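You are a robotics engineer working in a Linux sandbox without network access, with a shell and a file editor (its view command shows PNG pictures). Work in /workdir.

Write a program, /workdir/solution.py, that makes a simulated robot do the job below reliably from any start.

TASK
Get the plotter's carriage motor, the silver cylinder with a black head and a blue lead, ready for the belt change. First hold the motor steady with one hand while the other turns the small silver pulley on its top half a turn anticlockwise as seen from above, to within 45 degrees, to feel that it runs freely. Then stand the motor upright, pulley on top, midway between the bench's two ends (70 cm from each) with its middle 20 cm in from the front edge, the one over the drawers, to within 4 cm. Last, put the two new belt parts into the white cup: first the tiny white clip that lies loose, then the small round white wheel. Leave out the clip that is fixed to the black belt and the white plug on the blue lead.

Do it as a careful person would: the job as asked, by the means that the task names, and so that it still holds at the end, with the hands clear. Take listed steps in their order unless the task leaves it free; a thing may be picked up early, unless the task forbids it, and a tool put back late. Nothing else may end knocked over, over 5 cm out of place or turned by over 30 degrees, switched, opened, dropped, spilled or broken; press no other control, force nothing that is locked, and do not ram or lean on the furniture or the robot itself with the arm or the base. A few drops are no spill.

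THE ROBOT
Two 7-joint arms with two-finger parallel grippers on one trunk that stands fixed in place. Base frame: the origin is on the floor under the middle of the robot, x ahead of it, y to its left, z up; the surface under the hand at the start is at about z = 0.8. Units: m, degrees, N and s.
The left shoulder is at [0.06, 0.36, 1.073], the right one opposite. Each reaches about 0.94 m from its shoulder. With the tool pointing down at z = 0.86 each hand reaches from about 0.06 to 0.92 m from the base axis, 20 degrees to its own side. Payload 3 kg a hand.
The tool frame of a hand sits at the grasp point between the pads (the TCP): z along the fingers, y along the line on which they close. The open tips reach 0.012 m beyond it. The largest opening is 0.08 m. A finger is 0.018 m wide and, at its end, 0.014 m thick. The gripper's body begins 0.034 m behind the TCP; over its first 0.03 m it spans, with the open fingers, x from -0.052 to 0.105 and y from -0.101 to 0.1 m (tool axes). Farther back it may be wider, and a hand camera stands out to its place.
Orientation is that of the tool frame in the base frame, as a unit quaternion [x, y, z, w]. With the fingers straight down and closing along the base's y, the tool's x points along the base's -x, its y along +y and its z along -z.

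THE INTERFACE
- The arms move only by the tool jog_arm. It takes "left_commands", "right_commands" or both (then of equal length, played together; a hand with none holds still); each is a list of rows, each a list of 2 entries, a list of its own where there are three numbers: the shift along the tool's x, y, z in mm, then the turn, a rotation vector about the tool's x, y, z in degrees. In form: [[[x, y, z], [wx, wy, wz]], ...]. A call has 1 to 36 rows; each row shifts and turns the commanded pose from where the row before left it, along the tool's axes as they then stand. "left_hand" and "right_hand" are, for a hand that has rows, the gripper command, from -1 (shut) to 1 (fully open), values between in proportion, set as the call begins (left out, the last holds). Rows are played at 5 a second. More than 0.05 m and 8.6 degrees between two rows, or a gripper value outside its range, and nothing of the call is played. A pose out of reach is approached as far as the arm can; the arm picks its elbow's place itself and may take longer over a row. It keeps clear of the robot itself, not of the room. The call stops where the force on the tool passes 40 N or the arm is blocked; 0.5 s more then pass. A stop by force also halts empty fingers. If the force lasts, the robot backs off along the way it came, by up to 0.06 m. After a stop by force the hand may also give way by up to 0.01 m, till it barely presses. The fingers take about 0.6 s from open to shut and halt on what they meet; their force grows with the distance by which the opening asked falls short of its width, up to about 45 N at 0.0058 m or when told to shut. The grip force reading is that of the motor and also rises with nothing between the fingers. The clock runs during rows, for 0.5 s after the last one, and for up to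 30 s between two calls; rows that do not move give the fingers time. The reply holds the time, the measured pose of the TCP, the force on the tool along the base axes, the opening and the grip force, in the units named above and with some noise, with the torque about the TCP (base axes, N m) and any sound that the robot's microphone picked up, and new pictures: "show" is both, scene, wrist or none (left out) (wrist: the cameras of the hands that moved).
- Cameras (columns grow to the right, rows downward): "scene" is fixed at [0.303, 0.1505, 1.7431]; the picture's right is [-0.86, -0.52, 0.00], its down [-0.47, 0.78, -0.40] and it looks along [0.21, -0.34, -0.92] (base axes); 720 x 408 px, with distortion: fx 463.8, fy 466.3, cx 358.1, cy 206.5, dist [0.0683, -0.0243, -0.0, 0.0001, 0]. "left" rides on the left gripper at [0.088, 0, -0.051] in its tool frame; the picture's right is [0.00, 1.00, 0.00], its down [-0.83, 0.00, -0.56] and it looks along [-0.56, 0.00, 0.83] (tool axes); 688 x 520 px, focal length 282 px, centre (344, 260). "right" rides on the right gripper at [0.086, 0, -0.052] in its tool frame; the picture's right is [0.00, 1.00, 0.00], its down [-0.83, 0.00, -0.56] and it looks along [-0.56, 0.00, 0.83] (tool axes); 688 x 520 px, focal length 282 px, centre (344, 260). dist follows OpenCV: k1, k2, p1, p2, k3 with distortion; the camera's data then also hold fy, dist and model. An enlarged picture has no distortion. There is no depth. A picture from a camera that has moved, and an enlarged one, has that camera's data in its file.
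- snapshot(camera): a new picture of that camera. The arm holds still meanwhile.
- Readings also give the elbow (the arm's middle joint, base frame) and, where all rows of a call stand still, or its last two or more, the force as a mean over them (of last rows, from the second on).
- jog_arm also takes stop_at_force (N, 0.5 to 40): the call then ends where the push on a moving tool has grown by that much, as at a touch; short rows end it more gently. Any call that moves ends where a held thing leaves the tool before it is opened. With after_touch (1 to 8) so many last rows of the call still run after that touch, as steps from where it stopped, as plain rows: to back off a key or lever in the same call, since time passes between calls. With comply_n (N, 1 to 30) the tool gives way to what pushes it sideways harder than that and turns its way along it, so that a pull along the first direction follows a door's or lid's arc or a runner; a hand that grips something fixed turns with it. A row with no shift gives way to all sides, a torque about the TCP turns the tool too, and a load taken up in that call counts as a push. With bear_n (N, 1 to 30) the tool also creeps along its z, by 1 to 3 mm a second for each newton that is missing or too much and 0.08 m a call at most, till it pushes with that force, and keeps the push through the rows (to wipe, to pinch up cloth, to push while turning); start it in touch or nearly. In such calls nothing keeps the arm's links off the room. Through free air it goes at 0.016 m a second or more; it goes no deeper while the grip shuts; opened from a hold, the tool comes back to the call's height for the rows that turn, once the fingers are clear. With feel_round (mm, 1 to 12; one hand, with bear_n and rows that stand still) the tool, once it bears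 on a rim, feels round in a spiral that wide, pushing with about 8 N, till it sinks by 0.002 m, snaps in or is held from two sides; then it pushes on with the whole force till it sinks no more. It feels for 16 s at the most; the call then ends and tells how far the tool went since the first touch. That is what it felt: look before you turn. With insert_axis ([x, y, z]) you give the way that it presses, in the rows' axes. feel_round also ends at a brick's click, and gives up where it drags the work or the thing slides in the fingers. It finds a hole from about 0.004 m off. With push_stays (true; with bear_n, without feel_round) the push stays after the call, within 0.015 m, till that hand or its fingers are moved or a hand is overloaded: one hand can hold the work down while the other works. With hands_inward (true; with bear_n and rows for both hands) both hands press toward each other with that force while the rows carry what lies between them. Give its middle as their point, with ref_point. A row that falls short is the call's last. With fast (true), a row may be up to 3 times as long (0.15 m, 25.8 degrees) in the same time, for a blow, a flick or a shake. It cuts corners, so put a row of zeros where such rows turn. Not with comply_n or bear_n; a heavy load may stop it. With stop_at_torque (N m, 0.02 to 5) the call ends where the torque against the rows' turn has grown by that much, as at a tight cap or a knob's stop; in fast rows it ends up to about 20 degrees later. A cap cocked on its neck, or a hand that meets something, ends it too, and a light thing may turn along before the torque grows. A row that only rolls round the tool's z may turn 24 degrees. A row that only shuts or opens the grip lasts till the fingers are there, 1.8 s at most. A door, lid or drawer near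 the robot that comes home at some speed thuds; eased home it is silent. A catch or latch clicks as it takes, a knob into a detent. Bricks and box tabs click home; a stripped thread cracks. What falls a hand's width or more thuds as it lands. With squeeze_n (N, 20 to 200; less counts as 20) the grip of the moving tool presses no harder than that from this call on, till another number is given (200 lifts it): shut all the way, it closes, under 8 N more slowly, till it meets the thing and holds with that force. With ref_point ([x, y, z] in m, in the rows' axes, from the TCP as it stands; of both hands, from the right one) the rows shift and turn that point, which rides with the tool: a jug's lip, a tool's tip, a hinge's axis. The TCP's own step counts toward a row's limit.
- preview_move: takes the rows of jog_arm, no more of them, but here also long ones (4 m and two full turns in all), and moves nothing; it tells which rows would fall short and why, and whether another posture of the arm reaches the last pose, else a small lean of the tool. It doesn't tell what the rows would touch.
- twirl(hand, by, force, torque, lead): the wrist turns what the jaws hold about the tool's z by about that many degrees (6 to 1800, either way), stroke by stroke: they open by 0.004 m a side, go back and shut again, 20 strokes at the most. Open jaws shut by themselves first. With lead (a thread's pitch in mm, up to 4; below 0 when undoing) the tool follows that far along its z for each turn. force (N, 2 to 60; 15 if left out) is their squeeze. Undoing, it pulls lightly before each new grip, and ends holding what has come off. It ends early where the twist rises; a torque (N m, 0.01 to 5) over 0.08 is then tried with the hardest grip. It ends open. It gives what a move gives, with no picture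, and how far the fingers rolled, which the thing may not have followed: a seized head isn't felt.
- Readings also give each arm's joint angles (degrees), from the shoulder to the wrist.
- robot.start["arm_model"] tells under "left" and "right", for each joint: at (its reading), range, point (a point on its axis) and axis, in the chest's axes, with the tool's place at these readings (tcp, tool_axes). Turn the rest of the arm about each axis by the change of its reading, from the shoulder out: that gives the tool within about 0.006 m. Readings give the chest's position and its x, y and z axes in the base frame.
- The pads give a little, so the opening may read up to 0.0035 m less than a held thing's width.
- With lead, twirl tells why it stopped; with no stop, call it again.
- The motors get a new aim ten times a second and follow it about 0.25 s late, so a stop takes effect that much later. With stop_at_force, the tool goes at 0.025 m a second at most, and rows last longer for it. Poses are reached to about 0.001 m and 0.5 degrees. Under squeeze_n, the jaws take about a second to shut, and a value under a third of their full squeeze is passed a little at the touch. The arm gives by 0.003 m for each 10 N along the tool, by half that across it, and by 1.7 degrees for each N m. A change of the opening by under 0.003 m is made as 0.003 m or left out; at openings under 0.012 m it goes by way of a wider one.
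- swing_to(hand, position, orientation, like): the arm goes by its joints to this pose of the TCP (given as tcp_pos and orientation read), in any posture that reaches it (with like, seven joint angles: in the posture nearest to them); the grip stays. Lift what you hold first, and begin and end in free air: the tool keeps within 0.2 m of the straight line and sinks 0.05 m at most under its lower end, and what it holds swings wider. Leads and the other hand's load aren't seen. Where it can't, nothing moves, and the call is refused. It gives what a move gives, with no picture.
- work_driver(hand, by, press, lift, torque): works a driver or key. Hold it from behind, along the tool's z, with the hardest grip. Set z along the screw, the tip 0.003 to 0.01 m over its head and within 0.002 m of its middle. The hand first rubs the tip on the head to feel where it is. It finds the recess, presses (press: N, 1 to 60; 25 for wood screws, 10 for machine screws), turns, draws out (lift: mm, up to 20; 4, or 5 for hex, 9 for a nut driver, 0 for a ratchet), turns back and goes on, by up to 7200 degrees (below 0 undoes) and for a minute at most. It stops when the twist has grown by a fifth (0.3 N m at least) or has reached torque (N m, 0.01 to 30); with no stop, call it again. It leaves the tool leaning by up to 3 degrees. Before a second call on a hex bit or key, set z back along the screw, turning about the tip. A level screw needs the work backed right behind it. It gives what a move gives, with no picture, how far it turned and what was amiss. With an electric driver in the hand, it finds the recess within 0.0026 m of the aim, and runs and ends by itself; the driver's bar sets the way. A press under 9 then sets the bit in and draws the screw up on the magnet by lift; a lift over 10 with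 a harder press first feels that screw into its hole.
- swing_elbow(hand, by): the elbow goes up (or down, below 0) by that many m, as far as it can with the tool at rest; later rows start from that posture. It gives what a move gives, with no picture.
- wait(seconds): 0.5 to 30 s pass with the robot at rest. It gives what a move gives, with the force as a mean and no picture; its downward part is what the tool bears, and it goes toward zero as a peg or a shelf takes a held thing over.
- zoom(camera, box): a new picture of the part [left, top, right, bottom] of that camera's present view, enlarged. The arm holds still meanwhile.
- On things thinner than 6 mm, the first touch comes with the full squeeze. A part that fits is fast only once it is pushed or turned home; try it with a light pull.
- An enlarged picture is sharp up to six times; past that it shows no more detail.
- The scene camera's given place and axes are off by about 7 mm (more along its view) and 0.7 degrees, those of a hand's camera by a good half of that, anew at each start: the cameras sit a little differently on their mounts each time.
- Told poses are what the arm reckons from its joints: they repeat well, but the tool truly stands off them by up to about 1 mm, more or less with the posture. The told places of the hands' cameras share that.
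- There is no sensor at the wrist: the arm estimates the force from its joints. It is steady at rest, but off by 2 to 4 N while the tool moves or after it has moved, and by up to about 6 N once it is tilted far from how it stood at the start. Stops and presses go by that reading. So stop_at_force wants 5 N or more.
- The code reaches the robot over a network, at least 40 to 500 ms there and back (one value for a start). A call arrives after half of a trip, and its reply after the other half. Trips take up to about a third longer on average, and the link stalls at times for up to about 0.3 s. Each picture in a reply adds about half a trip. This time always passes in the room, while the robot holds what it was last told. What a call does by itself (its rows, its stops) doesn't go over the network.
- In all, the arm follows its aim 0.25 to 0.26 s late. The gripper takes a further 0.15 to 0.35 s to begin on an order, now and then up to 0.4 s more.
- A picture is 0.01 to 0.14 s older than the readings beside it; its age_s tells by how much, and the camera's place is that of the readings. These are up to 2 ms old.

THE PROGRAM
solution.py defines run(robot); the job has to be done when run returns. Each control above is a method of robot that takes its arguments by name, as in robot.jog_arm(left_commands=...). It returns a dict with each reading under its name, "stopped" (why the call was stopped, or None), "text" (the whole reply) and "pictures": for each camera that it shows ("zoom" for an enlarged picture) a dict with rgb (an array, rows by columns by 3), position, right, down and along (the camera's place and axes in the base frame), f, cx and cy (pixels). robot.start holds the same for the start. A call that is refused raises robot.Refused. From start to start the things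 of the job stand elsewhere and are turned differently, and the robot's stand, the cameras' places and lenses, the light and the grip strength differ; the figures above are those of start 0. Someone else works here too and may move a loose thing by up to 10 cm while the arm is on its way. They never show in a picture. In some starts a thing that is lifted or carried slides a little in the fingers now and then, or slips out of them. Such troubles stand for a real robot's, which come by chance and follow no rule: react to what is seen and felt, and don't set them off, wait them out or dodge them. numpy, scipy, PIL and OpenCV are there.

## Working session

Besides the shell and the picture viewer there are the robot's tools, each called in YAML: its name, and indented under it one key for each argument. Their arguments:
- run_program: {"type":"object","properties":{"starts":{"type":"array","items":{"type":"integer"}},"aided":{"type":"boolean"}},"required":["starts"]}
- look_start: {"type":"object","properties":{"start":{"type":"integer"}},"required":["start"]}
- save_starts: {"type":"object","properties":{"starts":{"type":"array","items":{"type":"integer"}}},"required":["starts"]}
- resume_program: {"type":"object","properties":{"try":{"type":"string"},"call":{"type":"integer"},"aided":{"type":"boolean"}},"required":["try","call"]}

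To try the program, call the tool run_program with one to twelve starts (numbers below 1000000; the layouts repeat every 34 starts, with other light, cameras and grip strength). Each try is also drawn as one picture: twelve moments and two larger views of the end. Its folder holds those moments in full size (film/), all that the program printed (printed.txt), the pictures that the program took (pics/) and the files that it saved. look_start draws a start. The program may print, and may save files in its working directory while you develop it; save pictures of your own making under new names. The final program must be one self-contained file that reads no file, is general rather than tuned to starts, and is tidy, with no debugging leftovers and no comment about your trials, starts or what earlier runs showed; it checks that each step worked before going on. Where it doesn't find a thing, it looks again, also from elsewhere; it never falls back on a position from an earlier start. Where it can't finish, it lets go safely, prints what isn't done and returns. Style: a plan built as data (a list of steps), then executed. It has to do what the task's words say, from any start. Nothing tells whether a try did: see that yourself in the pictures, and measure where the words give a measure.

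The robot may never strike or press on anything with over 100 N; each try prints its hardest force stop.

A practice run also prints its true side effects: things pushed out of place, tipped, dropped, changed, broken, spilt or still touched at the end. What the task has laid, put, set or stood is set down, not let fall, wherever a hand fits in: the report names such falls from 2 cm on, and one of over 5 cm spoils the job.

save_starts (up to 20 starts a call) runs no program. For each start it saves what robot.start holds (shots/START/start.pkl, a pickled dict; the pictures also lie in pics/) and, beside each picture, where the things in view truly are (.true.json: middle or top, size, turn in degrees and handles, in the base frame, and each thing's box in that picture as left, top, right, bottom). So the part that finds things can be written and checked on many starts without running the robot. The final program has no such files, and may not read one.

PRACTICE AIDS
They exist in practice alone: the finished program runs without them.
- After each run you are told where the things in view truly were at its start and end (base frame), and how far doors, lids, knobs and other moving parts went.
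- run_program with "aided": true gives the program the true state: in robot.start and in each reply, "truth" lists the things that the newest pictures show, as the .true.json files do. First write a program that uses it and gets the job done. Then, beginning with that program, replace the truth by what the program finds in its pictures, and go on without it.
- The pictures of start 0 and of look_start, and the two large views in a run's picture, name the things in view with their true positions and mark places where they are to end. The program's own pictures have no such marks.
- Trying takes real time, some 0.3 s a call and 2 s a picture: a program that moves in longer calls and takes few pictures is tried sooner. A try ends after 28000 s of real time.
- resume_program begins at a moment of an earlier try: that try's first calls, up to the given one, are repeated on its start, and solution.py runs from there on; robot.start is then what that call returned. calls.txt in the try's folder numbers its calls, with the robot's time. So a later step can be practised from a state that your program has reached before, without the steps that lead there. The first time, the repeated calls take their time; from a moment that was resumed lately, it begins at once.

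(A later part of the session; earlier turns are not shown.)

View /workdir/dev/m.png

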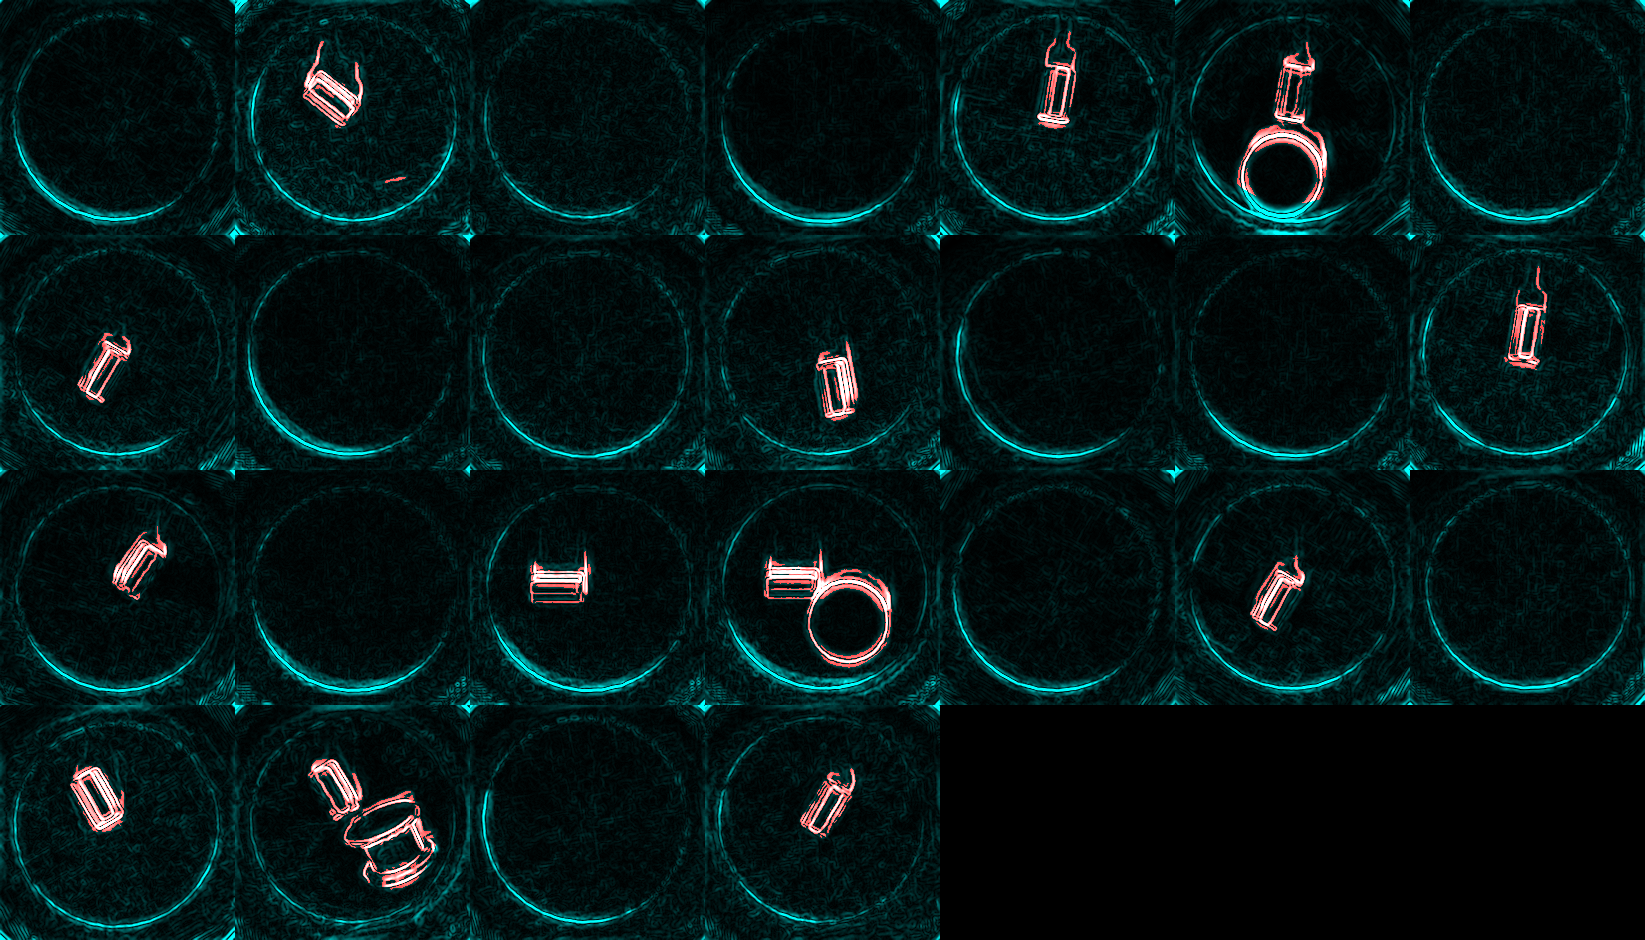

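```bash
cd /workdir/src && cat build.sh && wc -l *.py && cat a_shapes.py b_vision.py
```

```text
#!/bin/bash
cd /workdir/src
cat a_shapes.py b_vision.py c_arm.py d_plan.py e_job.py > clean.py
if [ "$1" = final ]; then cp clean.py ../solution.py; else cat clean.py z_dev.py > ../solution.py; fi
python3 -c "import ast;ast.parse(open('/workdir/solution.py').read())" && wc -l ../solution.py
   193 a_shapes.py
   325 b_vision.py
   207 c_arm.py
  1332 clean.py
   136 d_plan.py
   471 e_job.py
    65 z_dev.py
  2729 total
"""Get the plotter's carriage motor ready for the belt change.

The left hand holds the motor while the right one turns its pulley, the motor
is stood at its place, and the clip and the wheel go into the cup. Everything
is found with the hand cameras. Lengths are in m and angles in degrees, except
in the shape tables, which are in mm.
"""
import itertools
from collections import namedtuple
from dataclasses import dataclass, replace

import cv2
import numpy as np
from scipy.ndimage import gaussian_filter1d, map_coordinates, maximum_filter1d, median_filter
from scipy.spatial.transform import Rotation

BENCH_Z = 0.80
BENCH_LENGTH = 1.40
GOAL_INSET = 0.20
UP = np.array([0.0, 0.0, 1.0])
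TOOL_DOWN = np.diag([-1.0, 1.0, -1.0])


class Failed(Exception):
    """A step did not work out."""


# ---------------------------------------------------------------- geometry

Pose = namedtuple("Pose", "p R")


def spin(axis, angle):
    return Rotation.from_rotvec(np.multiply(axis, angle), degrees=True).as_matrix()


def heading(angle):
    return np.array([np.cos(np.radians(angle)), np.sin(np.radians(angle)), 0.0])


def bearing(vector):
    return np.degrees(np.arctan2(vector[1], vector[0]))


def wrap(angle, period=360):
    return (angle + period / 2) % period - period / 2


def distance(a, b):
    return np.linalg.norm(np.subtract(a, b), axis=-1)


def at_height(xy, height):
    return np.array([xy[0], xy[1], BENCH_Z + height])


def ramp(value, zero, one):
    return np.clip((value - zero) / (one - zero), 0, 1)


class Grid:
    """Square cells on a level plane; columns run along x and rows along y."""

    def __init__(self, low, high, cell):
        self.low, self.cell = np.asarray(low, float), cell
        columns, rows = np.ceil((high - self.low) / cell).astype(int) + 1
        self.xy = self.low + cell * np.dstack(np.meshgrid(np.arange(columns), np.arange(rows)))

    @classmethod
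    def around(cls, xy, reach, cell):
        return cls(np.subtract(xy, reach), np.add(xy, reach), cell)

    def points(self, height):
        return np.dstack([self.xy, np.full(self.xy.shape[:2], BENCH_Z + height)])

    def place(self, index):
        return self.low + self.cell * np.asarray(index)


# ------------------------------------------------------------------ shapes

def circle(radius, x=0, y=0):
    return [(x + radius * heading(a)[0], y + radius * heading(a)[1]) for a in range(0, 360, 15)]


def oblong(length, breadth):
    return [(x * length / 2, y * breadth / 2) for x, y in ((-1, -1), (1, -1), (1, 1), (-1, 1))]


def solid(outline, bottom, top, top_outline=None):
    """A convex upright solid, as its lower and its upper ring of corners."""
    rings = ((outline, bottom), (top_outline or outline, top))
    return np.array([[(x, y, z) for x, y in ring] for ring, z in rings]) / 1000


# solids show in the picture as `look`; `extra` ones only take up room. `level` is the height of
# the main outline, and `size` that outline's length and breadth.
Shape = namedtuple("Shape", "look level solids extra size", defaults=((), None))

MOTOR = Shape("dark", 0.104, solids=[
    solid(circle(27.3), 79, 106),
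    solid([(-15, 22), (-14, 30), (-3, 33), (9, 30), (11, 24), (0, 0)], 91, 106),
    solid([(18, 20), (48, 17), (55, 11), (54, -9), (46, -16), (26, -23), (16, -21)], 94, 106),
    solid([(0, -25), (2, -40), (10, -48), (12, -48), (12, -24)], 94, 106),
    solid([(23, -26), (45, -24), (57, -56), (37, -56)], 100, 108),
], extra=[
    solid(circle(24.5), 0, 79),
    solid(circle(9), 106, 132),
    solid([(10, -24), (10, -48), (38, -56), (58, -56), (58, 9), (50, 9)], 94, 117),
    solid(circle(5, 46, 0), 68, 94),
])
BARREL_WIDTH = 0.048
MOTOR_MIDDLE = np.array([0.0075, -0.005, 0.0])
PULLEY_TOP = 0.132
PULLEY_WIDTH = 0.018

CUP = Shape("white", 0.055, [solid(circle(33), 0, 55, circle(41.5))])
CUP_INSIDE = Shape("white", 0.055, [solid(circle(31), 3, 55, circle(39.5))])
CUP_FLOOR = 0.003

# The ways in which each part can rest on the bench, the usual one first.
PARTS = {
    "clip": [
        Shape("white", 0.009, [solid(oblong(16, 9), 0, 9), solid(oblong(14, 4), 9, 21)], size=(0.016, 0.009)),
        Shape("white", 0.007, [solid(oblong(21, 16), 0, 8)], size=(0.021, 0.016)),
        Shape("white", 0.015, [solid(oblong(21, 8), 0, 16)], size=(0.021, 0.009)),
    ],
    "wheel": [
        Shape("white", 0.014, [solid(circle(12), 0, 14)], size=(0.024, 0.024)),
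        Shape("white", 0.012, [solid(oblong(24, 14), 0, 24)], size=(0.024, 0.014)),
    ],
}
PLUG_SIZE = (0.0185, 0.0123)
SMALL_THING = Shape("white", 0.02, [solid(circle(13), 0, 21), solid(circle(6), 0, 21)])


@dataclass
class Thing:
    """A shape that stands somewhere on the bench."""
    shape: Shape
    xy: np.ndarray
    yaw: float = 0.0
    score: float = 0.0

    def placed(self, solids):
        return [s @ spin(UP, self.yaw).T + at_height(self.xy, 0) for s in solids]

    @property
    def height(self):
        return max(s[..., 2].max() for s in self.shape.solids)

    def skin(self, spacing=0.006):
        """Points all over the thing's sides."""
        points = []
        for low, high in self.placed([*self.shape.solids, *self.shape.extra]):
            levels = np.linspace(low, high, int((high[0, 2] - low[0, 2]) / spacing) + 2)
            for ring in levels:
                for a, b in zip(ring, np.roll(ring, 1, 0)):
                    points.append(np.linspace(a, b, int(distance(a, b) / (2 * spacing)) + 1, endpoint=False))
        return np.vstack(points)


def hand_boxes(opening):
    """The hand as boxes in the tool frame: rows of (low corner, high corner), fingers first."""
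    finger = [((-9, 0, -3), (9, 14.5, 12)), ((-9.5, 0, -9), (9.5, 18, -3)),
              ((-10, 0, -15), (10, 21.5, -9)), ((-10.5, 0, -34), (10.5, 26, -15))]
    body = [((-22, -102, -66), (22, 102, -32)), ((-33, -102, -110), (33, 102, -66)),
            ((-52, -18, -83), (-22, 18, -45)), ((22, -16, -110), (112, 16, -48)), ((-50, -90, -220), (50, 90, -110))]
    one = np.array(finger) / 1000 + [0, opening / 2, 0]
    other = np.sort(one * [1, -1, 1], axis=1)
    return np.concatenate([one, other, np.array(body) / 1000])


def clearance(pose, boxes, points, enough=0.03):
    """The least distance from boxes that ride on the tool to the points, below zero inside."""
    local = (points - pose.p) @ pose.R
    local = local[((local > boxes[:, 0].min(0) - enough) & (local < boxes[:, 1].max(0) + enough)).all(1)]
    gaps = np.maximum(boxes[:, None, 0] - local, local - boxes[:, None, 1])
    return (np.linalg.norm(np.maximum(gaps, 0), axis=2) + np.minimum(gaps.max(2), 0)).min(initial=enough)


def rise_needed(pose, boxes, points, margin):
    """How far boxes that ride on the tool must rise to be above all the points; below zero if they are."""
    local, up = (points - pose.p) @ pose.R, UP @ pose.R + 1e-9
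    faces = np.array([local - boxes[:, None, 0] + margin, local - boxes[:, None, 1] - margin]) / up
    enter, leave = faces.min(0).max(2), faces.max(0).min(2)
    return leave[enter < leave].max(initial=-1)


def corners(box):
    return np.array(list(itertools.product(*box.T)))


# ------------------------------------------------------------------ vision

class View:
    """A picture from a hand's camera, with what each pixel looks like."""

    def __init__(self, picture, tool, opening):
        self.tool, self.opening = tool, opening
        self.told_eye = self.eye = np.array(picture["position"])
        self.axes = np.array([picture["right"], picture["down"], picture["along"]]).T
        self.f, self.centre = picture["f"], np.array([picture["cx"], picture["cy"]]) - 0.5
        blur = 0.7 if self.f < 400 else 1.5
        red, green, blue = cv2.split(np.log(cv2.GaussianBlur(picture["rgb"].astype(np.float32), (0, 0), blur) + 12))
        self.colour = np.dstack([(red + green + blue) / 3, green - blue, red - green])
        self.looks = {"light": self.colour[..., 0].copy()}
        self.free = None

    def pixel(self, points):
        local = (points - self.eye) @ self.axes
        return self.centre + self.f * local[..., :2] / np.maximum(local[..., 2:], 1e-4)

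    def cast(self, pixels, height):
        rays = np.insert((pixels - self.centre) / self.f, 2, 1, axis=-1) @ self.axes.T
        return onto_plane(self.eye, rays, height)

    def mount(self, offset):
        """Correct the camera's place, and mark the pixels that the hand does not hide."""
        self.eye = self.told_eye + self.tool.R @ offset
        hidden = np.zeros(self.colour.shape[:2], np.uint8)
        for box in (*hand_boxes(self.opening)[:8], np.array([(-0.02, -0.1, -0.05), (0.022, 0.1, -0.03)])):
            grown = corners(box + [[-0.0015], [0.0015]]) @ self.tool.R.T + self.tool.p
            cv2.fillConvexPoly(hidden, cv2.convexHull(self.pixel(grown).astype(np.int32)), 1)
        self.free = hidden == 0

    def wood_samples(self):
        """The colours of the pixels that show the middle of the workspace."""
        rows, columns = np.nonzero(self.free[::8, ::8])
        xy = self.cast(np.c_[columns, rows] * 8.0, 0)
        return self.colour[rows * 8, columns * 8][(np.abs(xy - [0.62, 0]) < [0.2, 0.55]).all(1)]

    def classify(self, wood):
        """Compare each pixel with the bench round it; `wood` is the bench's usual colour."""
        small = cv2.resize(self.colour, None, fx=1 / 8, fy=1 / 8, interpolation=cv2.INTER_AREA)
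        alike = (np.abs(small - wood)[..., 1:] < 0.07).all(2)
        usual = np.median(small[alike], axis=0) if alike.sum() > 50 else wood
        bench = usual
        for _ in range(3):
            weight = (np.abs(small - bench) < [0.5, 0.06, 0.07]).all(2, keepdims=True).astype(np.float32)
            bench = (cv2.GaussianBlur(small * weight, (0, 0), 5) + 1e-3 * usual) \
                / (cv2.GaussianBlur(weight, (0, 0), 5)[..., None] + 1e-3)
        light, yellow, red = cv2.split(self.colour - cv2.resize(bench.astype(np.float32), self.free.shape[::-1]))
        pale = -(yellow + red) + 0.25 * np.maximum(light - 0.15, 0)
        grey = ramp(pale, 0.07, 0.19) * ramp(np.abs(yellow - 1.3 * red), 0.40, 0.28) * ramp(pale, 0.85, 0.70)
        other = np.maximum(ramp(np.abs(pale), 0.08, 0.20), ramp(np.abs(yellow - red), 0.10, 0.22))
        black = ramp(light, -1.1, -1.5)
        thing = np.maximum(other, black)
        self.looks.update({
            "thing": thing,
            "near thing": cv2.dilate(thing, disc_kernel(2)),
            "white": grey * ramp(light, -0.75, -0.45),
            "dark": np.maximum(grey * (0.6 + 0.4 * ramp(light, 0, -0.35)), black),
            "blue": ramp(pale, 0.5, 0.8) * ramp(light, 0.1, -0.1),
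        })

    def sample(self, look, points):
        """How much each point of an array of them has that look; NaN where it is not in view."""
        pixels = np.clip(self.pixel(points), -10, 5000).astype(np.float32)
        image = np.where(self.free, self.looks[look], np.nan).astype(np.float32)
        return cv2.remap(image, pixels, None, cv2.INTER_LINEAR, borderValue=np.nan)

    def find(self, thing, reach, turns=(0,)):
        """The best fit of the thing within reach of where it is thought to be."""
        for _ in range(2):
            span = max(np.abs(s[..., :2]).max() for s in thing.shape.solids)
            grid = Grid.around(thing.xy, reach + 2 * span + 0.04, 0.001 if span > 0.02 else 0.0005)
            image = self.sample(thing.shape.look, grid.points(thing.shape.level))
            thing = best_fit(score_map(image, grid, thing, turns, self.eye), grid, thing, reach)
            reach, turns = 0.006, (0,) if len(turns) == 1 else np.arange(-6, 7, 1.5)
        return thing

    def agreement(self, thing):
        """How much less of the bench shows inside the thing's outline than round it; NaN if out of view."""
        grid = Grid.around(thing.xy, 0.15, 0.001)
        image = self.sample("thing", grid.points(thing.shape.level))[:301, :301]
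        body = silhouette(thing, thing.shape.solids, self.eye, 150, grid.cell)
        ring = cv2.dilate(body, disc_kernel(8)) & ~body
        inside, outside = (image[(mask > 0) & np.isfinite(image)] for mask in (body, ring))
        return inside.mean() - outside.mean() if min(len(inside), len(outside)) > 100 else np.nan


def onto_plane(eye, rays, height):
    fall = np.minimum(rays[..., 2:], -1e-3)
    return eye[:2] + rays[..., :2] * (BENCH_Z + height - eye[2]) / fall


def disc_kernel(radius):
    size = 2 * int(round(radius)) + 1
    return cv2.getStructuringElement(cv2.MORPH_ELLIPSE, (size, size))


def silhouette(thing, solids, eye, half, cell):
    """The solids as seen from the eye (or from straight above), on the plane of the main outline."""
    image = np.zeros((2 * half + 1,) * 2, np.uint8)
    for points in thing.placed(solids):
        points = points.reshape(-1, 3)
        flat = points[:, :2] if eye is None else onto_plane(eye, points - eye, thing.shape.level)
        cells = np.clip((flat - thing.xy) / cell + half, -2000, 2000)
        cv2.fillConvexPoly(image, cv2.convexHull((cells * 16).astype(np.int32)), 1, shift=4)
    return image


def score_map(image, grid, thing, turns, eye=None):
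    """For each cell: how much more the look shows inside the outline than round it, and at which yaw."""
    image = np.nan_to_num(image - 0.5).astype(np.float32)
    span = max(np.abs(s[..., :2]).max() for s in thing.shape.solids)
    half = int((1.5 * span + 0.03) / grid.cell)
    band = disc_kernel(max(2, min(0.008, span / 3) / grid.cell))
    scores = []
    for turn in turns:
        turned = replace(thing, yaw=thing.yaw + turn)
        body = silhouette(turned, thing.shape.solids, eye, half, grid.cell)
        extra = silhouette(turned, thing.shape.extra, eye, half, grid.cell)
        ring = cv2.dilate(body, band) & ~body & ~extra
        scores.append(cv2.filter2D(image, -1, body / body.sum() - ring / ring.sum(), borderType=cv2.BORDER_CONSTANT))
    return np.max(scores, axis=0), thing.yaw + np.take(turns, np.argmax(scores, axis=0))


def best_fit(maps, grid, thing, reach):
    scores, yaws = maps
    scores = np.where(distance(grid.xy, thing.xy) <= reach, scores, -1)
    best = np.unravel_index(scores.argmax(), scores.shape)
    return replace(thing, xy=grid.xy[best], yaw=yaws[best], score=float(scores[best]))


def camera_offset(views):
    """How far the camera is off its told place, from where the edges of the open pads show."""
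    view = views[0]
    light = np.mean([v.looks["light"] for v in views], axis=0)
    edge, outward = [], []
    for side, part in itertools.product((-1, 1), np.linspace(0.15, 0.85, 5)):
        across = side * (view.opening / 2 + 0.007 * part)
        edge += [(0.0088, across, 0.0117), (-0.0088, across, -0.0028),
                 (0.0088, side * (view.opening / 2 + 0.0081), -0.0028 + 0.0145 * part)]
        outward += [(0, 0, 0.0005), (-0.0005, 0, 0), (0, side * 0.0005, 0)]
    edge, outward = np.array(edge), np.array(outward)

    def light_at(points):
        local = (points @ view.tool.R.T + view.tool.p - view.told_eye) @ view.axes
        pixels = view.centre + view.f * local[..., :2] / local[..., 2:]
        return map_coordinates(light, [pixels[..., 1], pixels[..., 0]], order=1, mode="nearest")

    offset = np.zeros(3)
    for reach, step in ((0.016, 0.0008), (0.001, 0.0002)):
        steps = np.arange(-reach, reach + step / 2, step)
        offsets = offset + np.array(list(itertools.product(steps, repeat=3)))
        shifted = edge - offsets[:, None]
        contrast = np.tanh(light_at(shifted + outward) - light_at(shifted - outward)).mean(1)
        offset = offsets[contrast.argmax()]
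    return offset, contrast.max()


def samples(views, look, points):
    return np.array([view.sample(look, points) for view in views])


Bench = namedtuple("Bench", "front inward")


def find_bench(views):
    """The middle of the bench's front edge and the direction in from it, or None."""
    grid = Grid((0.1, -1.0), np.array([1.0, 1.0]), 0.002)
    thing = np.fmax.reduce(samples(views, "thing", grid.points(0)))

    def edge_strength(points, outward):
        cells = [(points + side * 0.006 * outward - grid.low) / grid.cell for side in (1, -1)]
        outside, inside = (map_coordinates(thing, [c[..., 1], c[..., 0]], order=0, cval=np.nan) for c in cells)
        return gaussian_filter1d(np.nan_to_num(outside - inside).mean(1), 2)

    fronts = []
    depths = np.arange(0.15, 0.6, 0.002)
    for angle in np.arange(-12, 12.1, 0.25):
        inward, left = heading(angle)[:2], heading(angle + 90)[:2]
        strength = edge_strength(depths[:, None, None] * inward + np.linspace(-0.5, 0.5, 60)[:, None] * left, -inward)
        fronts.append((strength.max(), angle, depths[strength.argmax()]))
    front_strength, angle, depth = max(fronts)
    inward, left = heading(angle)[:2], heading(angle + 90)[:2]
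    shifts = np.arange(-0.25, 0.25, 0.002)
    line = (depth + np.linspace(0.02, 0.3, 40))[:, None] * inward
    ends = sum(edge_strength(line + (shifts + side * BENCH_LENGTH / 2)[:, None, None] * left, side * left)
               for side in (-1, 1))
    if front_strength < 0.35 or ends.max() < 0.5:
        return None
    return Bench(depth * inward + shifts[ends.argmax()] * left, inward)


def bench_grid(bench, cell, margin=0.01):
    """A grid over the bench, and which of its cells lie on the bench top."""
    grid = Grid(bench.front - [0.1, 0.8], bench.front + [0.7, 0.8], cell)
    return grid, on_bench(bench, grid.xy, margin)


def on_bench(bench, xy, margin):
    depth = (xy - bench.front) @ bench.inward
    along = (xy - bench.front) @ [-bench.inward[1], bench.inward[0]]
    return (depth > margin) & (depth < 0.62 - margin) & (np.abs(along) < BENCH_LENGTH / 2 - margin)


def likely_places(views, bench, shape, turns=(0,), count=4):
    """Where a tall thing may stand, the likeliest place first."""
    grid, top = bench_grid(bench, 0.003, margin=0.05)
    seen = samples(views, shape.look, grid.points(shape.level))
    image = np.nansum(seen, axis=0) / (np.isfinite(seen).sum(0) + 1)
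    scores, yaws = score_map(image, grid, Thing(shape, bench.front), turns)
    scores[~top] = -1
    found = []
    for _ in range(count):
        found.append(best_fit((scores, yaws), grid, Thing(shape, bench.front), 2))
        scores[distance(grid.xy, found[-1].xy) < 0.06] = -1
    return found


# A small white thing. `dark` and `blue` are the areas (mm2) of those looks close round it, and
# `crowded` is the part of that ring which is not bare bench.
Blob = namedtuple("Blob", "xy yaw size dark blue crowded sightings", defaults=(1,))


def white_blobs(view, grid):
    points = grid.points(0.011)
    white, dark, blue, thing = (view.sample(look, points) for look in ("white", "dark", "blue", "thing"))
    mask = cv2.morphologyEx((white > 0.5).astype(np.uint8), cv2.MORPH_CLOSE, disc_kernel(0.001 / grid.cell))
    mask = cv2.morphologyEx(mask, cv2.MORPH_OPEN, disc_kernel(0.0012 / grid.cell))
    blobs = []
    for outline in cv2.findContours(mask, cv2.RETR_EXTERNAL, cv2.CHAIN_APPROX_SIMPLE)[0]:
        middle, sides, angle = cv2.minAreaRect(outline)
        size = (np.sort(sides)[::-1] + 0.5) * grid.cell
        if not (0.009 < size[0] < 0.045 and size[1] > 0.004):
            continue
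        body = cv2.drawContours(np.zeros_like(mask), [outline], 0, 1, -1)
        ring = cv2.dilate(body, disc_kernel(0.008 / grid.cell)) > cv2.dilate(body, disc_kernel(0.003 / grid.cell))
        if np.isfinite(thing[ring]).mean() > 0.9 and np.nanmean(thing[ring]) < 0.5:
            area = (grid.cell * 1000) ** 2
            blobs.append(Blob(grid.place(middle), angle + (90 if sides[1] > sides[0] else 0), size,
                              np.nansum(dark[ring]) * area, np.nansum(blue[ring]) * area, np.nanmean(thing[ring])))
    return blobs


def sightings(views, bench):
    """(eye, blob) pairs for the small white things that the views show on the bench."""
    grid = bench_grid(bench, 0.001)[0]
    return [(view.eye, blob) for view in views for blob in white_blobs(view, grid) if on_bench(bench, blob.xy, 0.005)]


def hides(thing, eye, xy):
    """Whether the thing stands between the eye and a place on the bench."""
    for body in thing.placed([*thing.shape.solids, *thing.shape.extra]):
        outline = cv2.convexHull(onto_plane(eye, body.reshape(-1, 3) - eye, 0.011).astype(np.float32))
        if cv2.pointPolygonTest(outline, tuple(xy), True) > -0.004:
            return True
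    return False


def small_things(seen):
    """The blobs of some sightings, each once and as the steepest view shows it."""
    blobs = []
    for _, blob in sorted(seen, key=lambda pair: distance(pair[1].xy, pair[0][:2]) / (pair[0][2] - BENCH_Z)):
        if all(distance(blob.xy, other.xy) > 0.017 for other in blobs):
            blobs.append(blob._replace(sightings=sum(distance(blob.xy, other.xy) <= 0.017 for _, other in seen)))
    return blobs


def misfit(blob, name):
    """How far the blob's size is from that of the named part, and the part's likeliest way of resting."""
    return min((distance(shape.size, blob.size), shape.level, shape) for shape in PARTS[name])[::2]


def unlikeness(blob, name):
    """A rough rank for a blob that may have been seen from far off and at a slant."""
    size = 60 * misfit(blob, name)[0] + 60 * abs(blob.size[1] - PARTS[name][0].size[1])
    return size + 4 * blob.crowded + 0.4 * (blob.blue + blob.dark > 8) + 1 / blob.sightings


def as_part(blob, name, motor):
    """The blob as the named part, or None. The plug and the belt's own clip are told by their tethers."""
    error, shape = misfit(blob, name)
    on_lead = blob.blue > 2 and distance(PLUG_SIZE, blob.size) < error + 0.002
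    on_belt = name == "clip" and blob.blue <= 2 and blob.dark > 5 and distance(blob.xy, motor.xy) > 0.09
    if error > 0.0035 or on_lead or on_belt:
        return None
    return Thing(shape, blob.xy, blob.yaw, 1 - 100 * error - blob.crowded)


def surroundings(view, part, tall_things):
    """Points on the low things that lie round a part."""
    grid = Grid.around(part.xy, 0.06, 0.002)
    points = grid.points(0.004)
    taken = (view.sample("thing", points) > 0.8).astype(np.uint8)
    for thing, spare in ((part, 0.003), *((thing, 0.006) for thing in tall_things)):
        for body in thing.placed([*thing.shape.solids, *thing.shape.extra]):
            cells = (onto_plane(view.eye, body.reshape(-1, 3) - view.eye, 0.004) - grid.low) / grid.cell
            outline = cv2.convexHull(np.round(cells).astype(np.int32))
            cv2.fillConvexPoly(taken, outline, 0)
            cv2.polylines(taken, [outline], True, 0, int(2 * spare / grid.cell))
    return points[taken > 0]


def pulley_mark(view, motor):
    """The direction of the black mark on the pulley's top, counted from the motor's own, or None."""
    rays = np.array([heading(angle) for angle in range(360)])
    points = at_height(motor.xy, PULLEY_TOP) + np.linspace(0.005, 0.007, 9)[:, None, None] * rays
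    light = gaussian_filter1d(view.sample("light", points).mean(0), 2, mode="wrap")
    dip = median_filter(light, 41, mode="wrap") - light
    others = dip[np.abs(wrap(np.arange(360) - dip.argmax())) > 25]
    return dip.argmax() - motor.yaw if dip.max() > max(0.08, 2 * others.max()) else None


def clutter(views, bench):
    """Points that fill the room in which no view sees through to the bare bench."""
    grid, filled = bench_grid(bench, 0.007)
    points = []
    for height in (0.003, *np.arange(0.01, 0.2, 0.01)):
        layer = grid.points(height)
        filled &= np.fmin.reduce(samples(views, "near thing", layer)) > 0.4
        points.append(layer[filled])
    return np.vstack(points)
```

```bash
cd /workdir/src && cat c_arm.py d_plan.py
```

```text
# ------------------------------------------------------------------ motion

SAFE_HEIGHT = 0.20
CAMERA = np.array([0.087, 0.0, -0.051])
STILL = [[0, 0, 0], [0, 0, 0]]


def tool_axes(facing, pitch):
    """Fingers down and level, seen from the camera along `facing`; a positive pitch lowers the camera."""
    return spin(UP, facing) @ spin((0, 1, 0), -pitch) @ TOOL_DOWN


def attitude(pose):
    facing = bearing(pose.R[:, 1]) - 90
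    return facing, np.degrees(np.arctan2(pose.R[:, 2] @ heading(facing), -pose.R[2, 2]))


def moved(pose, shift):
    return Pose(pose.p + shift, pose.R)


def backed(pose, length):
    return moved(pose, -length * pose.R[:, 2])


def raised(pose, height=SAFE_HEIGHT):
    return moved(pose, UP * max(0.0, BENCH_Z + height - pose.p[2]))


def camera_pose(xy, height, facing, pitch):
    axes = tool_axes(facing, pitch)
    return Pose(at_height(xy, height) - axes @ CAMERA, axes)


def turn_between(a, b):
    return Rotation.from_matrix(a.R.T @ b.R).as_rotvec(degrees=True)


class Arm:
    """One arm with its gripper and its camera."""

    def __init__(self, robot, side):
        self.robot, self.side, self.reading = robot, side, robot.start
        self.sign = 1 if side == "left" else -1
        self.shoulder = np.array(robot.start["chest position"]) + [0.06, 0.36 * self.sign, 0]
        self.rest = Pose(np.array([0.35, 0.55 * self.sign, 1.15]), TOOL_DOWN)
        self.rest_joints = list(robot.start[side + "_joint angles"])
        self.offset = self.wood = None
        self.swung = False
        self.gap = 0.08

    @property
    def pose(self):
        return Pose(np.array(self.reading[self.side + "_tcp_pos"]),
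                    Rotation.from_quat(self.reading[self.side + "_orientation"]).as_matrix())

    @property
    def opening(self):
        return self.reading[self.side + "_width"]

    def twist(self, pose):
        """How far the wrist is turned from the middle of its range."""
        return wrap(attitude(pose)[0] - bearing(pose.p - self.shoulder))

    def strain(self, pose):
        """Zero for an easy pose, one at the limit of the arm's reach or of the wrist's turn."""
        wrist = pose.p - 0.21 * pose.R[:, 2] - self.shoulder
        along = wrist @ pose.R[:, 2]
        stretch = np.hypot(along, distance(wrist, along * pose.R[:, 2]) - 0.088)
        return max(0, (stretch - 0.55) / 0.155, (0.30 - stretch) / 0.08, (abs(self.twist(pose)) - 100) / 55)

    def between(self, a, b, parts):
        """The poses at those parts of the way from a to b; the wrist never turns through its stop."""
        (facing_a, pitch_a), (facing_b, pitch_b) = attitude(a), attitude(b)
        turn = wrap(facing_b - facing_a)
        if abs(turn) > 50:
            turn += 360 * round((self.twist(b) - self.twist(a) - turn) / 360)
        return [Pose(a.p + part * (b.p - a.p), tool_axes(facing_a + part * turn, pitch_a + part * (pitch_b - pitch_a)))
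                for part in parts]

    def rows(self, poses, step, turn):
        rows, last = [], self.pose
        for goal in poses:
            sweep = 8 * np.linalg.norm(turn_between(*self.between(last, goal, (0, 1 / 8))))
            count = int(max(distance(goal.p, last.p) / step, sweep / turn)) + 1
            for pose in self.between(last, goal, np.arange(1, count + 1) / count):
                rows.append([(1000 * (pose.p - last.p) @ last.R).tolist(), turn_between(last, pose).tolist()])
                last = pose
        return rows

    def reaches(self, poses):
        try:
            reply = self.robot.preview_move(**{self.side + "_commands": self.rows(poses, 0.2, 45)})
        except self.robot.Refused:
            return False
        return "every row is in reach" in reply["text"]

    def jog(self, rows, **options):
        for first in range(0, len(rows), 36):
            self.reading = self.robot.jog_arm(**{self.side + "_commands": rows[first:first + 36]}, **options)
            if self.reading["stopped"]:
                break
        return self.reading["stopped"]

    def move(self, poses, step=0.04, **options):
        """Go through the poses, `step` at most to a row."""
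        stopped = self.jog(self.rows(poses, step, 7), **options)
        if stopped:
            raise Failed(stopped)
        if distance(self.pose.p, poses[-1].p) > 0.008 or np.linalg.norm(turn_between(self.pose, poses[-1])) > 3:
            raise Failed(f"the {self.side} hand fell short of its aim")

    def creep(self, pose, step=0.005):
        """Go slowly, ready to stop at a touch; tells whether there was one."""
        return bool(self.jog(self.rows([pose], step, 3), stop_at_force=7))

    def swing(self, pose, like):
        self.reading = self.robot.swing_to(hand=self.side, position=pose.p.tolist(), like=like,
                                           orientation=Rotation.from_matrix(pose.R).as_quat().tolist())
        self.swung = True
        if self.reading["stopped"]:
            raise Failed(self.reading["stopped"])

    def open(self, opening):
        self.gap = opening
        for _ in range(2):
            self.jog([STILL] * 4, **{self.side + "_hand": float(np.clip(opening / 0.04 - 1, -1, 1))})
            if self.opening > opening - 0.003:
                return
        raise Failed(f"the {self.side} hand did not open")

    def shut(self, squeeze):
        self.jog([STILL] * 8, squeeze_n=squeeze, **{self.side + "_hand": -1})
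        return self.opening

    def withdraw(self):
        """Back out the way the fingers point, and rise to the safe height."""
        if self.pose.p[2] < BENCH_Z + SAFE_HEIGHT - 0.01:
            back = backed(self.pose, 0.07)
            self.move([back, raised(back)], step=0.02)

    def park(self):
        self.withdraw()
        if self.swung or (distance(self.pose.p, self.rest.p) > 0.02 and not self.reaches([self.rest])):
            self.swing(self.rest, self.rest_joints)
            self.swung = False
        elif distance(self.pose.p, self.rest.p) > 0.02:
            self.move([self.rest])

    def ready(self):
        """Get to a safe height in the usual posture."""
        self.park() if self.swung else self.withdraw()

    def picture(self, box=None):
        if box is None:
            picture = self.robot.snapshot(camera=self.side)["pictures"][self.side]
        else:
            picture = self.robot.zoom(camera=self.side, box=box)["pictures"]["zoom"]
        return View(picture, self.pose, self.opening)

    def calibrate(self, views):
        """Learn the camera's true place and the bench's colour from pictures with open fingers."""
        self.offset, contrast = camera_offset(views)
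        if contrast < 0.4:
            self.offset = np.zeros(3)
        for view in views:
            view.mount(self.offset)
        self.wood = np.median(np.vstack([view.wood_samples() for view in views]), axis=0)

    def interpret(self, view):
        view.mount(self.offset)
        view.classify(self.wood)
        return view

    def look(self):
        return self.interpret(self.picture())

    def magnify(self, view, point, reach):
        """An enlarged view of what lies within reach of the point."""
        half = view.f * reach / distance(point, view.eye) * np.array([4 / 3, 1])
        size = np.array(view.free.shape[::-1])
        middle = np.clip(view.pixel(point), half, size - half)
        return self.interpret(self.picture(np.r_[middle - half, middle + half].astype(int).tolist()))

    def first_in_reach(self, options, route, tries=12):
        """Of (cost, choice) pairs, the cheapest choice whose route the arm can follow, or None."""
        for _, choice in sorted(options, key=lambda option: option[0])[:tries]:
            if self.reaches(route(choice)):
                return choice
        return None

    def look_down_on(self, xy, height, facing=None):
        """A view from straight above the place, or None where the arm cannot get there."""
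        self.ready()
        facing = attitude(self.pose)[0] if facing is None else facing
        options = []
        for turn, pitch in itertools.product(range(-180, 180, 20), (-20, -10)):
            pose = camera_pose(xy, height, facing + turn, pitch)
            if self.strain(pose) < 1:
                options.append((self.strain(pose) ** 2 + abs(turn) / 300 + (pitch + 20) / 100, pose))
        pose = self.first_in_reach(options, lambda choice: [choice])
        if pose is None:
            return None
        self.move([pose])
        return self.look()


# ---------------------------------------------------------------- planning

Grasp = namedtuple("Grasp", "pose width opening")
Hold = namedtuple("Hold", "facing pitch height")

HOLD_JOINTS = [5, 20, 30, 125, 130, 42, 20]
HOLD_FACING = 116
RELEASE = 0.004


@dataclass
class Load:
    """A thing in a hand, with the pose in which it was taken off the bench."""
    name: str
    width: float
    radius: float
    origin: Pose

    @property
    def hang(self):
        return self.origin.p[2] - BENCH_Z

    def rise_needed(self, pose, points, margin):
        """How far the hand must rise for itself and the load to be above the points."""
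        near = nearby(points, pose.p[:2], 0.25)
        body = np.array([[(-self.radius, -self.radius, -self.hang), (self.radius, self.radius, 0)]])
        return max(rise_needed(pose, hand_boxes(self.width), near, margin),
                   rise_needed(Pose(pose.p, pose.R @ self.origin.R.T), body, near, margin))

    def backed_clear(self, pose, points):
        """The pose, backed out along the fingers until the load can go sideways."""
        for length in np.arange(0.025, 0.2, 0.005):
            if self.rise_needed(backed(pose, length), points, 0.01) <= 0:
                break
        return backed(pose, length)


def nearby(points, xy, reach):
    return points[distance(points[:, :2], xy) < reach]


def approach_room(pose, opening, points, backs=(0, 0.015, 0.03, 0.05, 0.08, 0.12)):
    """The hand's least clearance on its way in to the pose."""
    boxes = hand_boxes(opening)
    return min(clearance(backed(pose, back), boxes, points) for back in backs)


def hold_pose(xy, hold):
    """The pose that takes the motor's barrel from the side, with the camera on top."""
    return Pose(at_height(xy, hold.height) + 0.003 * heading(hold.facing), tool_axes(hold.facing, hold.pitch))


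def hold_options(motor, points):
    """The ways to hold the motor that keep clear of its head and of the points, the best first."""
    head = motor.skin(0.003)
    head = head[head[:, 2] > BENCH_Z + 0.066]
    head = head[(distance(head[:, :2], motor.xy) > 0.026) | (head[:, 2] > BENCH_Z + 0.08)]
    options = []
    for hold in itertools.starmap(Hold, itertools.product(range(60, 230, 7), (-75, -70), (0.060, 0.055, 0.050))):
        pose = hold_pose(motor.xy, hold)
        from_head = approach_room(pose, 0.08, head, (0, 0.02, 0.05))
        from_rest = approach_room(pose, 0.08, points, (0, 0.03, 0.07))
        cost = abs(hold.facing - HOLD_FACING) / 40 + (hold.pitch + 75) / 25 + (0.060 - hold.height) * 20
        options.append((cost + 400 * max(0, 0.005 - from_head) + 150 * max(0, 0.006 - from_rest), hold))
    return [hold for _, hold in sorted(options)]


def turn_pose(xy, facing):
    """The pose that takes the pulley, leaning away from the hand that holds the motor."""
    axes = tool_axes(facing, -40)
    return Pose(at_height(xy, PULLEY_TOP - 0.003) - 0.003 * axes[:, 2], axes)


def grasp_options(arm, part, points):
    """(cost, grasp) pairs for taking a part from above."""
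    length, breadth = part.shape.size
    turns = range(0, 360, 15) if length == breadth else [a + b for a in range(0, 360, 90) for b in (0, -15, 15)]
    tips = np.clip(part.height - 0.008, 0.002, 0.006)
    options = []
    for turn, pitch in itertools.product(turns, (0, -12, -24, -35, 12)):
        width = breadth if abs(wrap(turn, 180)) < 45 else length
        askew = 0 if length == breadth else abs(wrap(turn, 90))
        axes = tool_axes(part.yaw + turn, pitch)
        tip = at_height(part.xy, tips + 0.009 * abs(axes[2, 0]))
        pose = Pose(tip - 0.012 * axes[:, 2] + 0.003 * np.r_[axes[:2, 2], 0], axes)
        strain = max(arm.strain(pose), arm.strain(raised(backed(pose, 0.07))))
        if strain > 1:
            continue
        for spare in (0.018, 0.011):
            opening = width + spare + askew / 5000
            room = approach_room(pose, opening, points)
            cost = strain ** 2 + abs(pitch) / 40 + askew / 30 + (0.018 - spare) * 50 + (width - breadth) * 40
            options.append((cost + 80 * max(0, 0.015 - room) + 500 * max(0, 0.004 - room), Grasp(pose, width, opening)))
    return options


def drop_pose(cup, load, facing):
    """The lowest pose at which the opened fingers still fit into the cup; the clip goes to one side."""
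    wall = Thing(CUP_INSIDE, cup.xy).skin(0.002)
    aside = 0.006 if load.name == "clip" else 0.0
    axes, boxes = tool_axes(facing, 0), hand_boxes(load.width + RELEASE)
    for height in np.arange(load.hang + CUP_FLOOR + 0.002, CUP.level, 0.001):
        pose = Pose(at_height(cup.xy, height) - aside * heading(facing), axes)
        if clearance(pose, boxes, wall) > 0.001:
            break
    return pose


def low_way(arm, stops, load, points, lowest, margin):
    """Poses through the stops, as low as the hand and its load clear the points."""
    way = []
    for a, b in zip(stops, stops[1:]):
        count = int(max(distance(a.p[:2], b.p[:2]) / 0.02, abs(arm.twist(b) - arm.twist(a)) / 7)) + 1
        way += arm.between(a, b, np.arange(count) / count)
    way = [Pose(at_height(pose.p, load.hang + lowest), pose.R) for pose in (*way, stops[-1])]
    rises = np.array([max(0, load.rise_needed(pose, points, margin)) for pose in way])
    rises = maximum_filter1d(rises, 3)
    rises = np.max(rises - 0.02 * np.abs(np.subtract.outer(range(len(way)), range(len(way)))), axis=1)
    return [moved(pose, rise * UP) for pose, rise in zip(way, rises)]


def carry_options(arm, bench, start, end, load, points):
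    """(cost, way) pairs for carrying a part low and away from the bench's edges."""
    across = heading(bearing(end.p - start.p) + 90)
    middle = arm.between(start, end, (0.25, 0.75))
    options = []
    for detour in (0, -0.06, 0.06, -0.11, 0.11, -0.16, 0.16):
        way = low_way(arm, [start, *(moved(pose, detour * across) for pose in middle), end], load, points, 0.025, 0.01)
        places = np.array([pose.p for pose in way])
        if max(map(arm.strain, way)) < 1.05 and (detour == 0 or on_bench(bench, places[:, :2], 0.06).all()):
            near_edge = ~on_bench(bench, places[:, :2], 0.09)
            cost = np.sum(places[:, 2] - BENCH_Z + 0.02 * near_edge) + 5 * places[:, 2].max() + abs(detour)
            options.append((cost, way + [end]))
    return options
```

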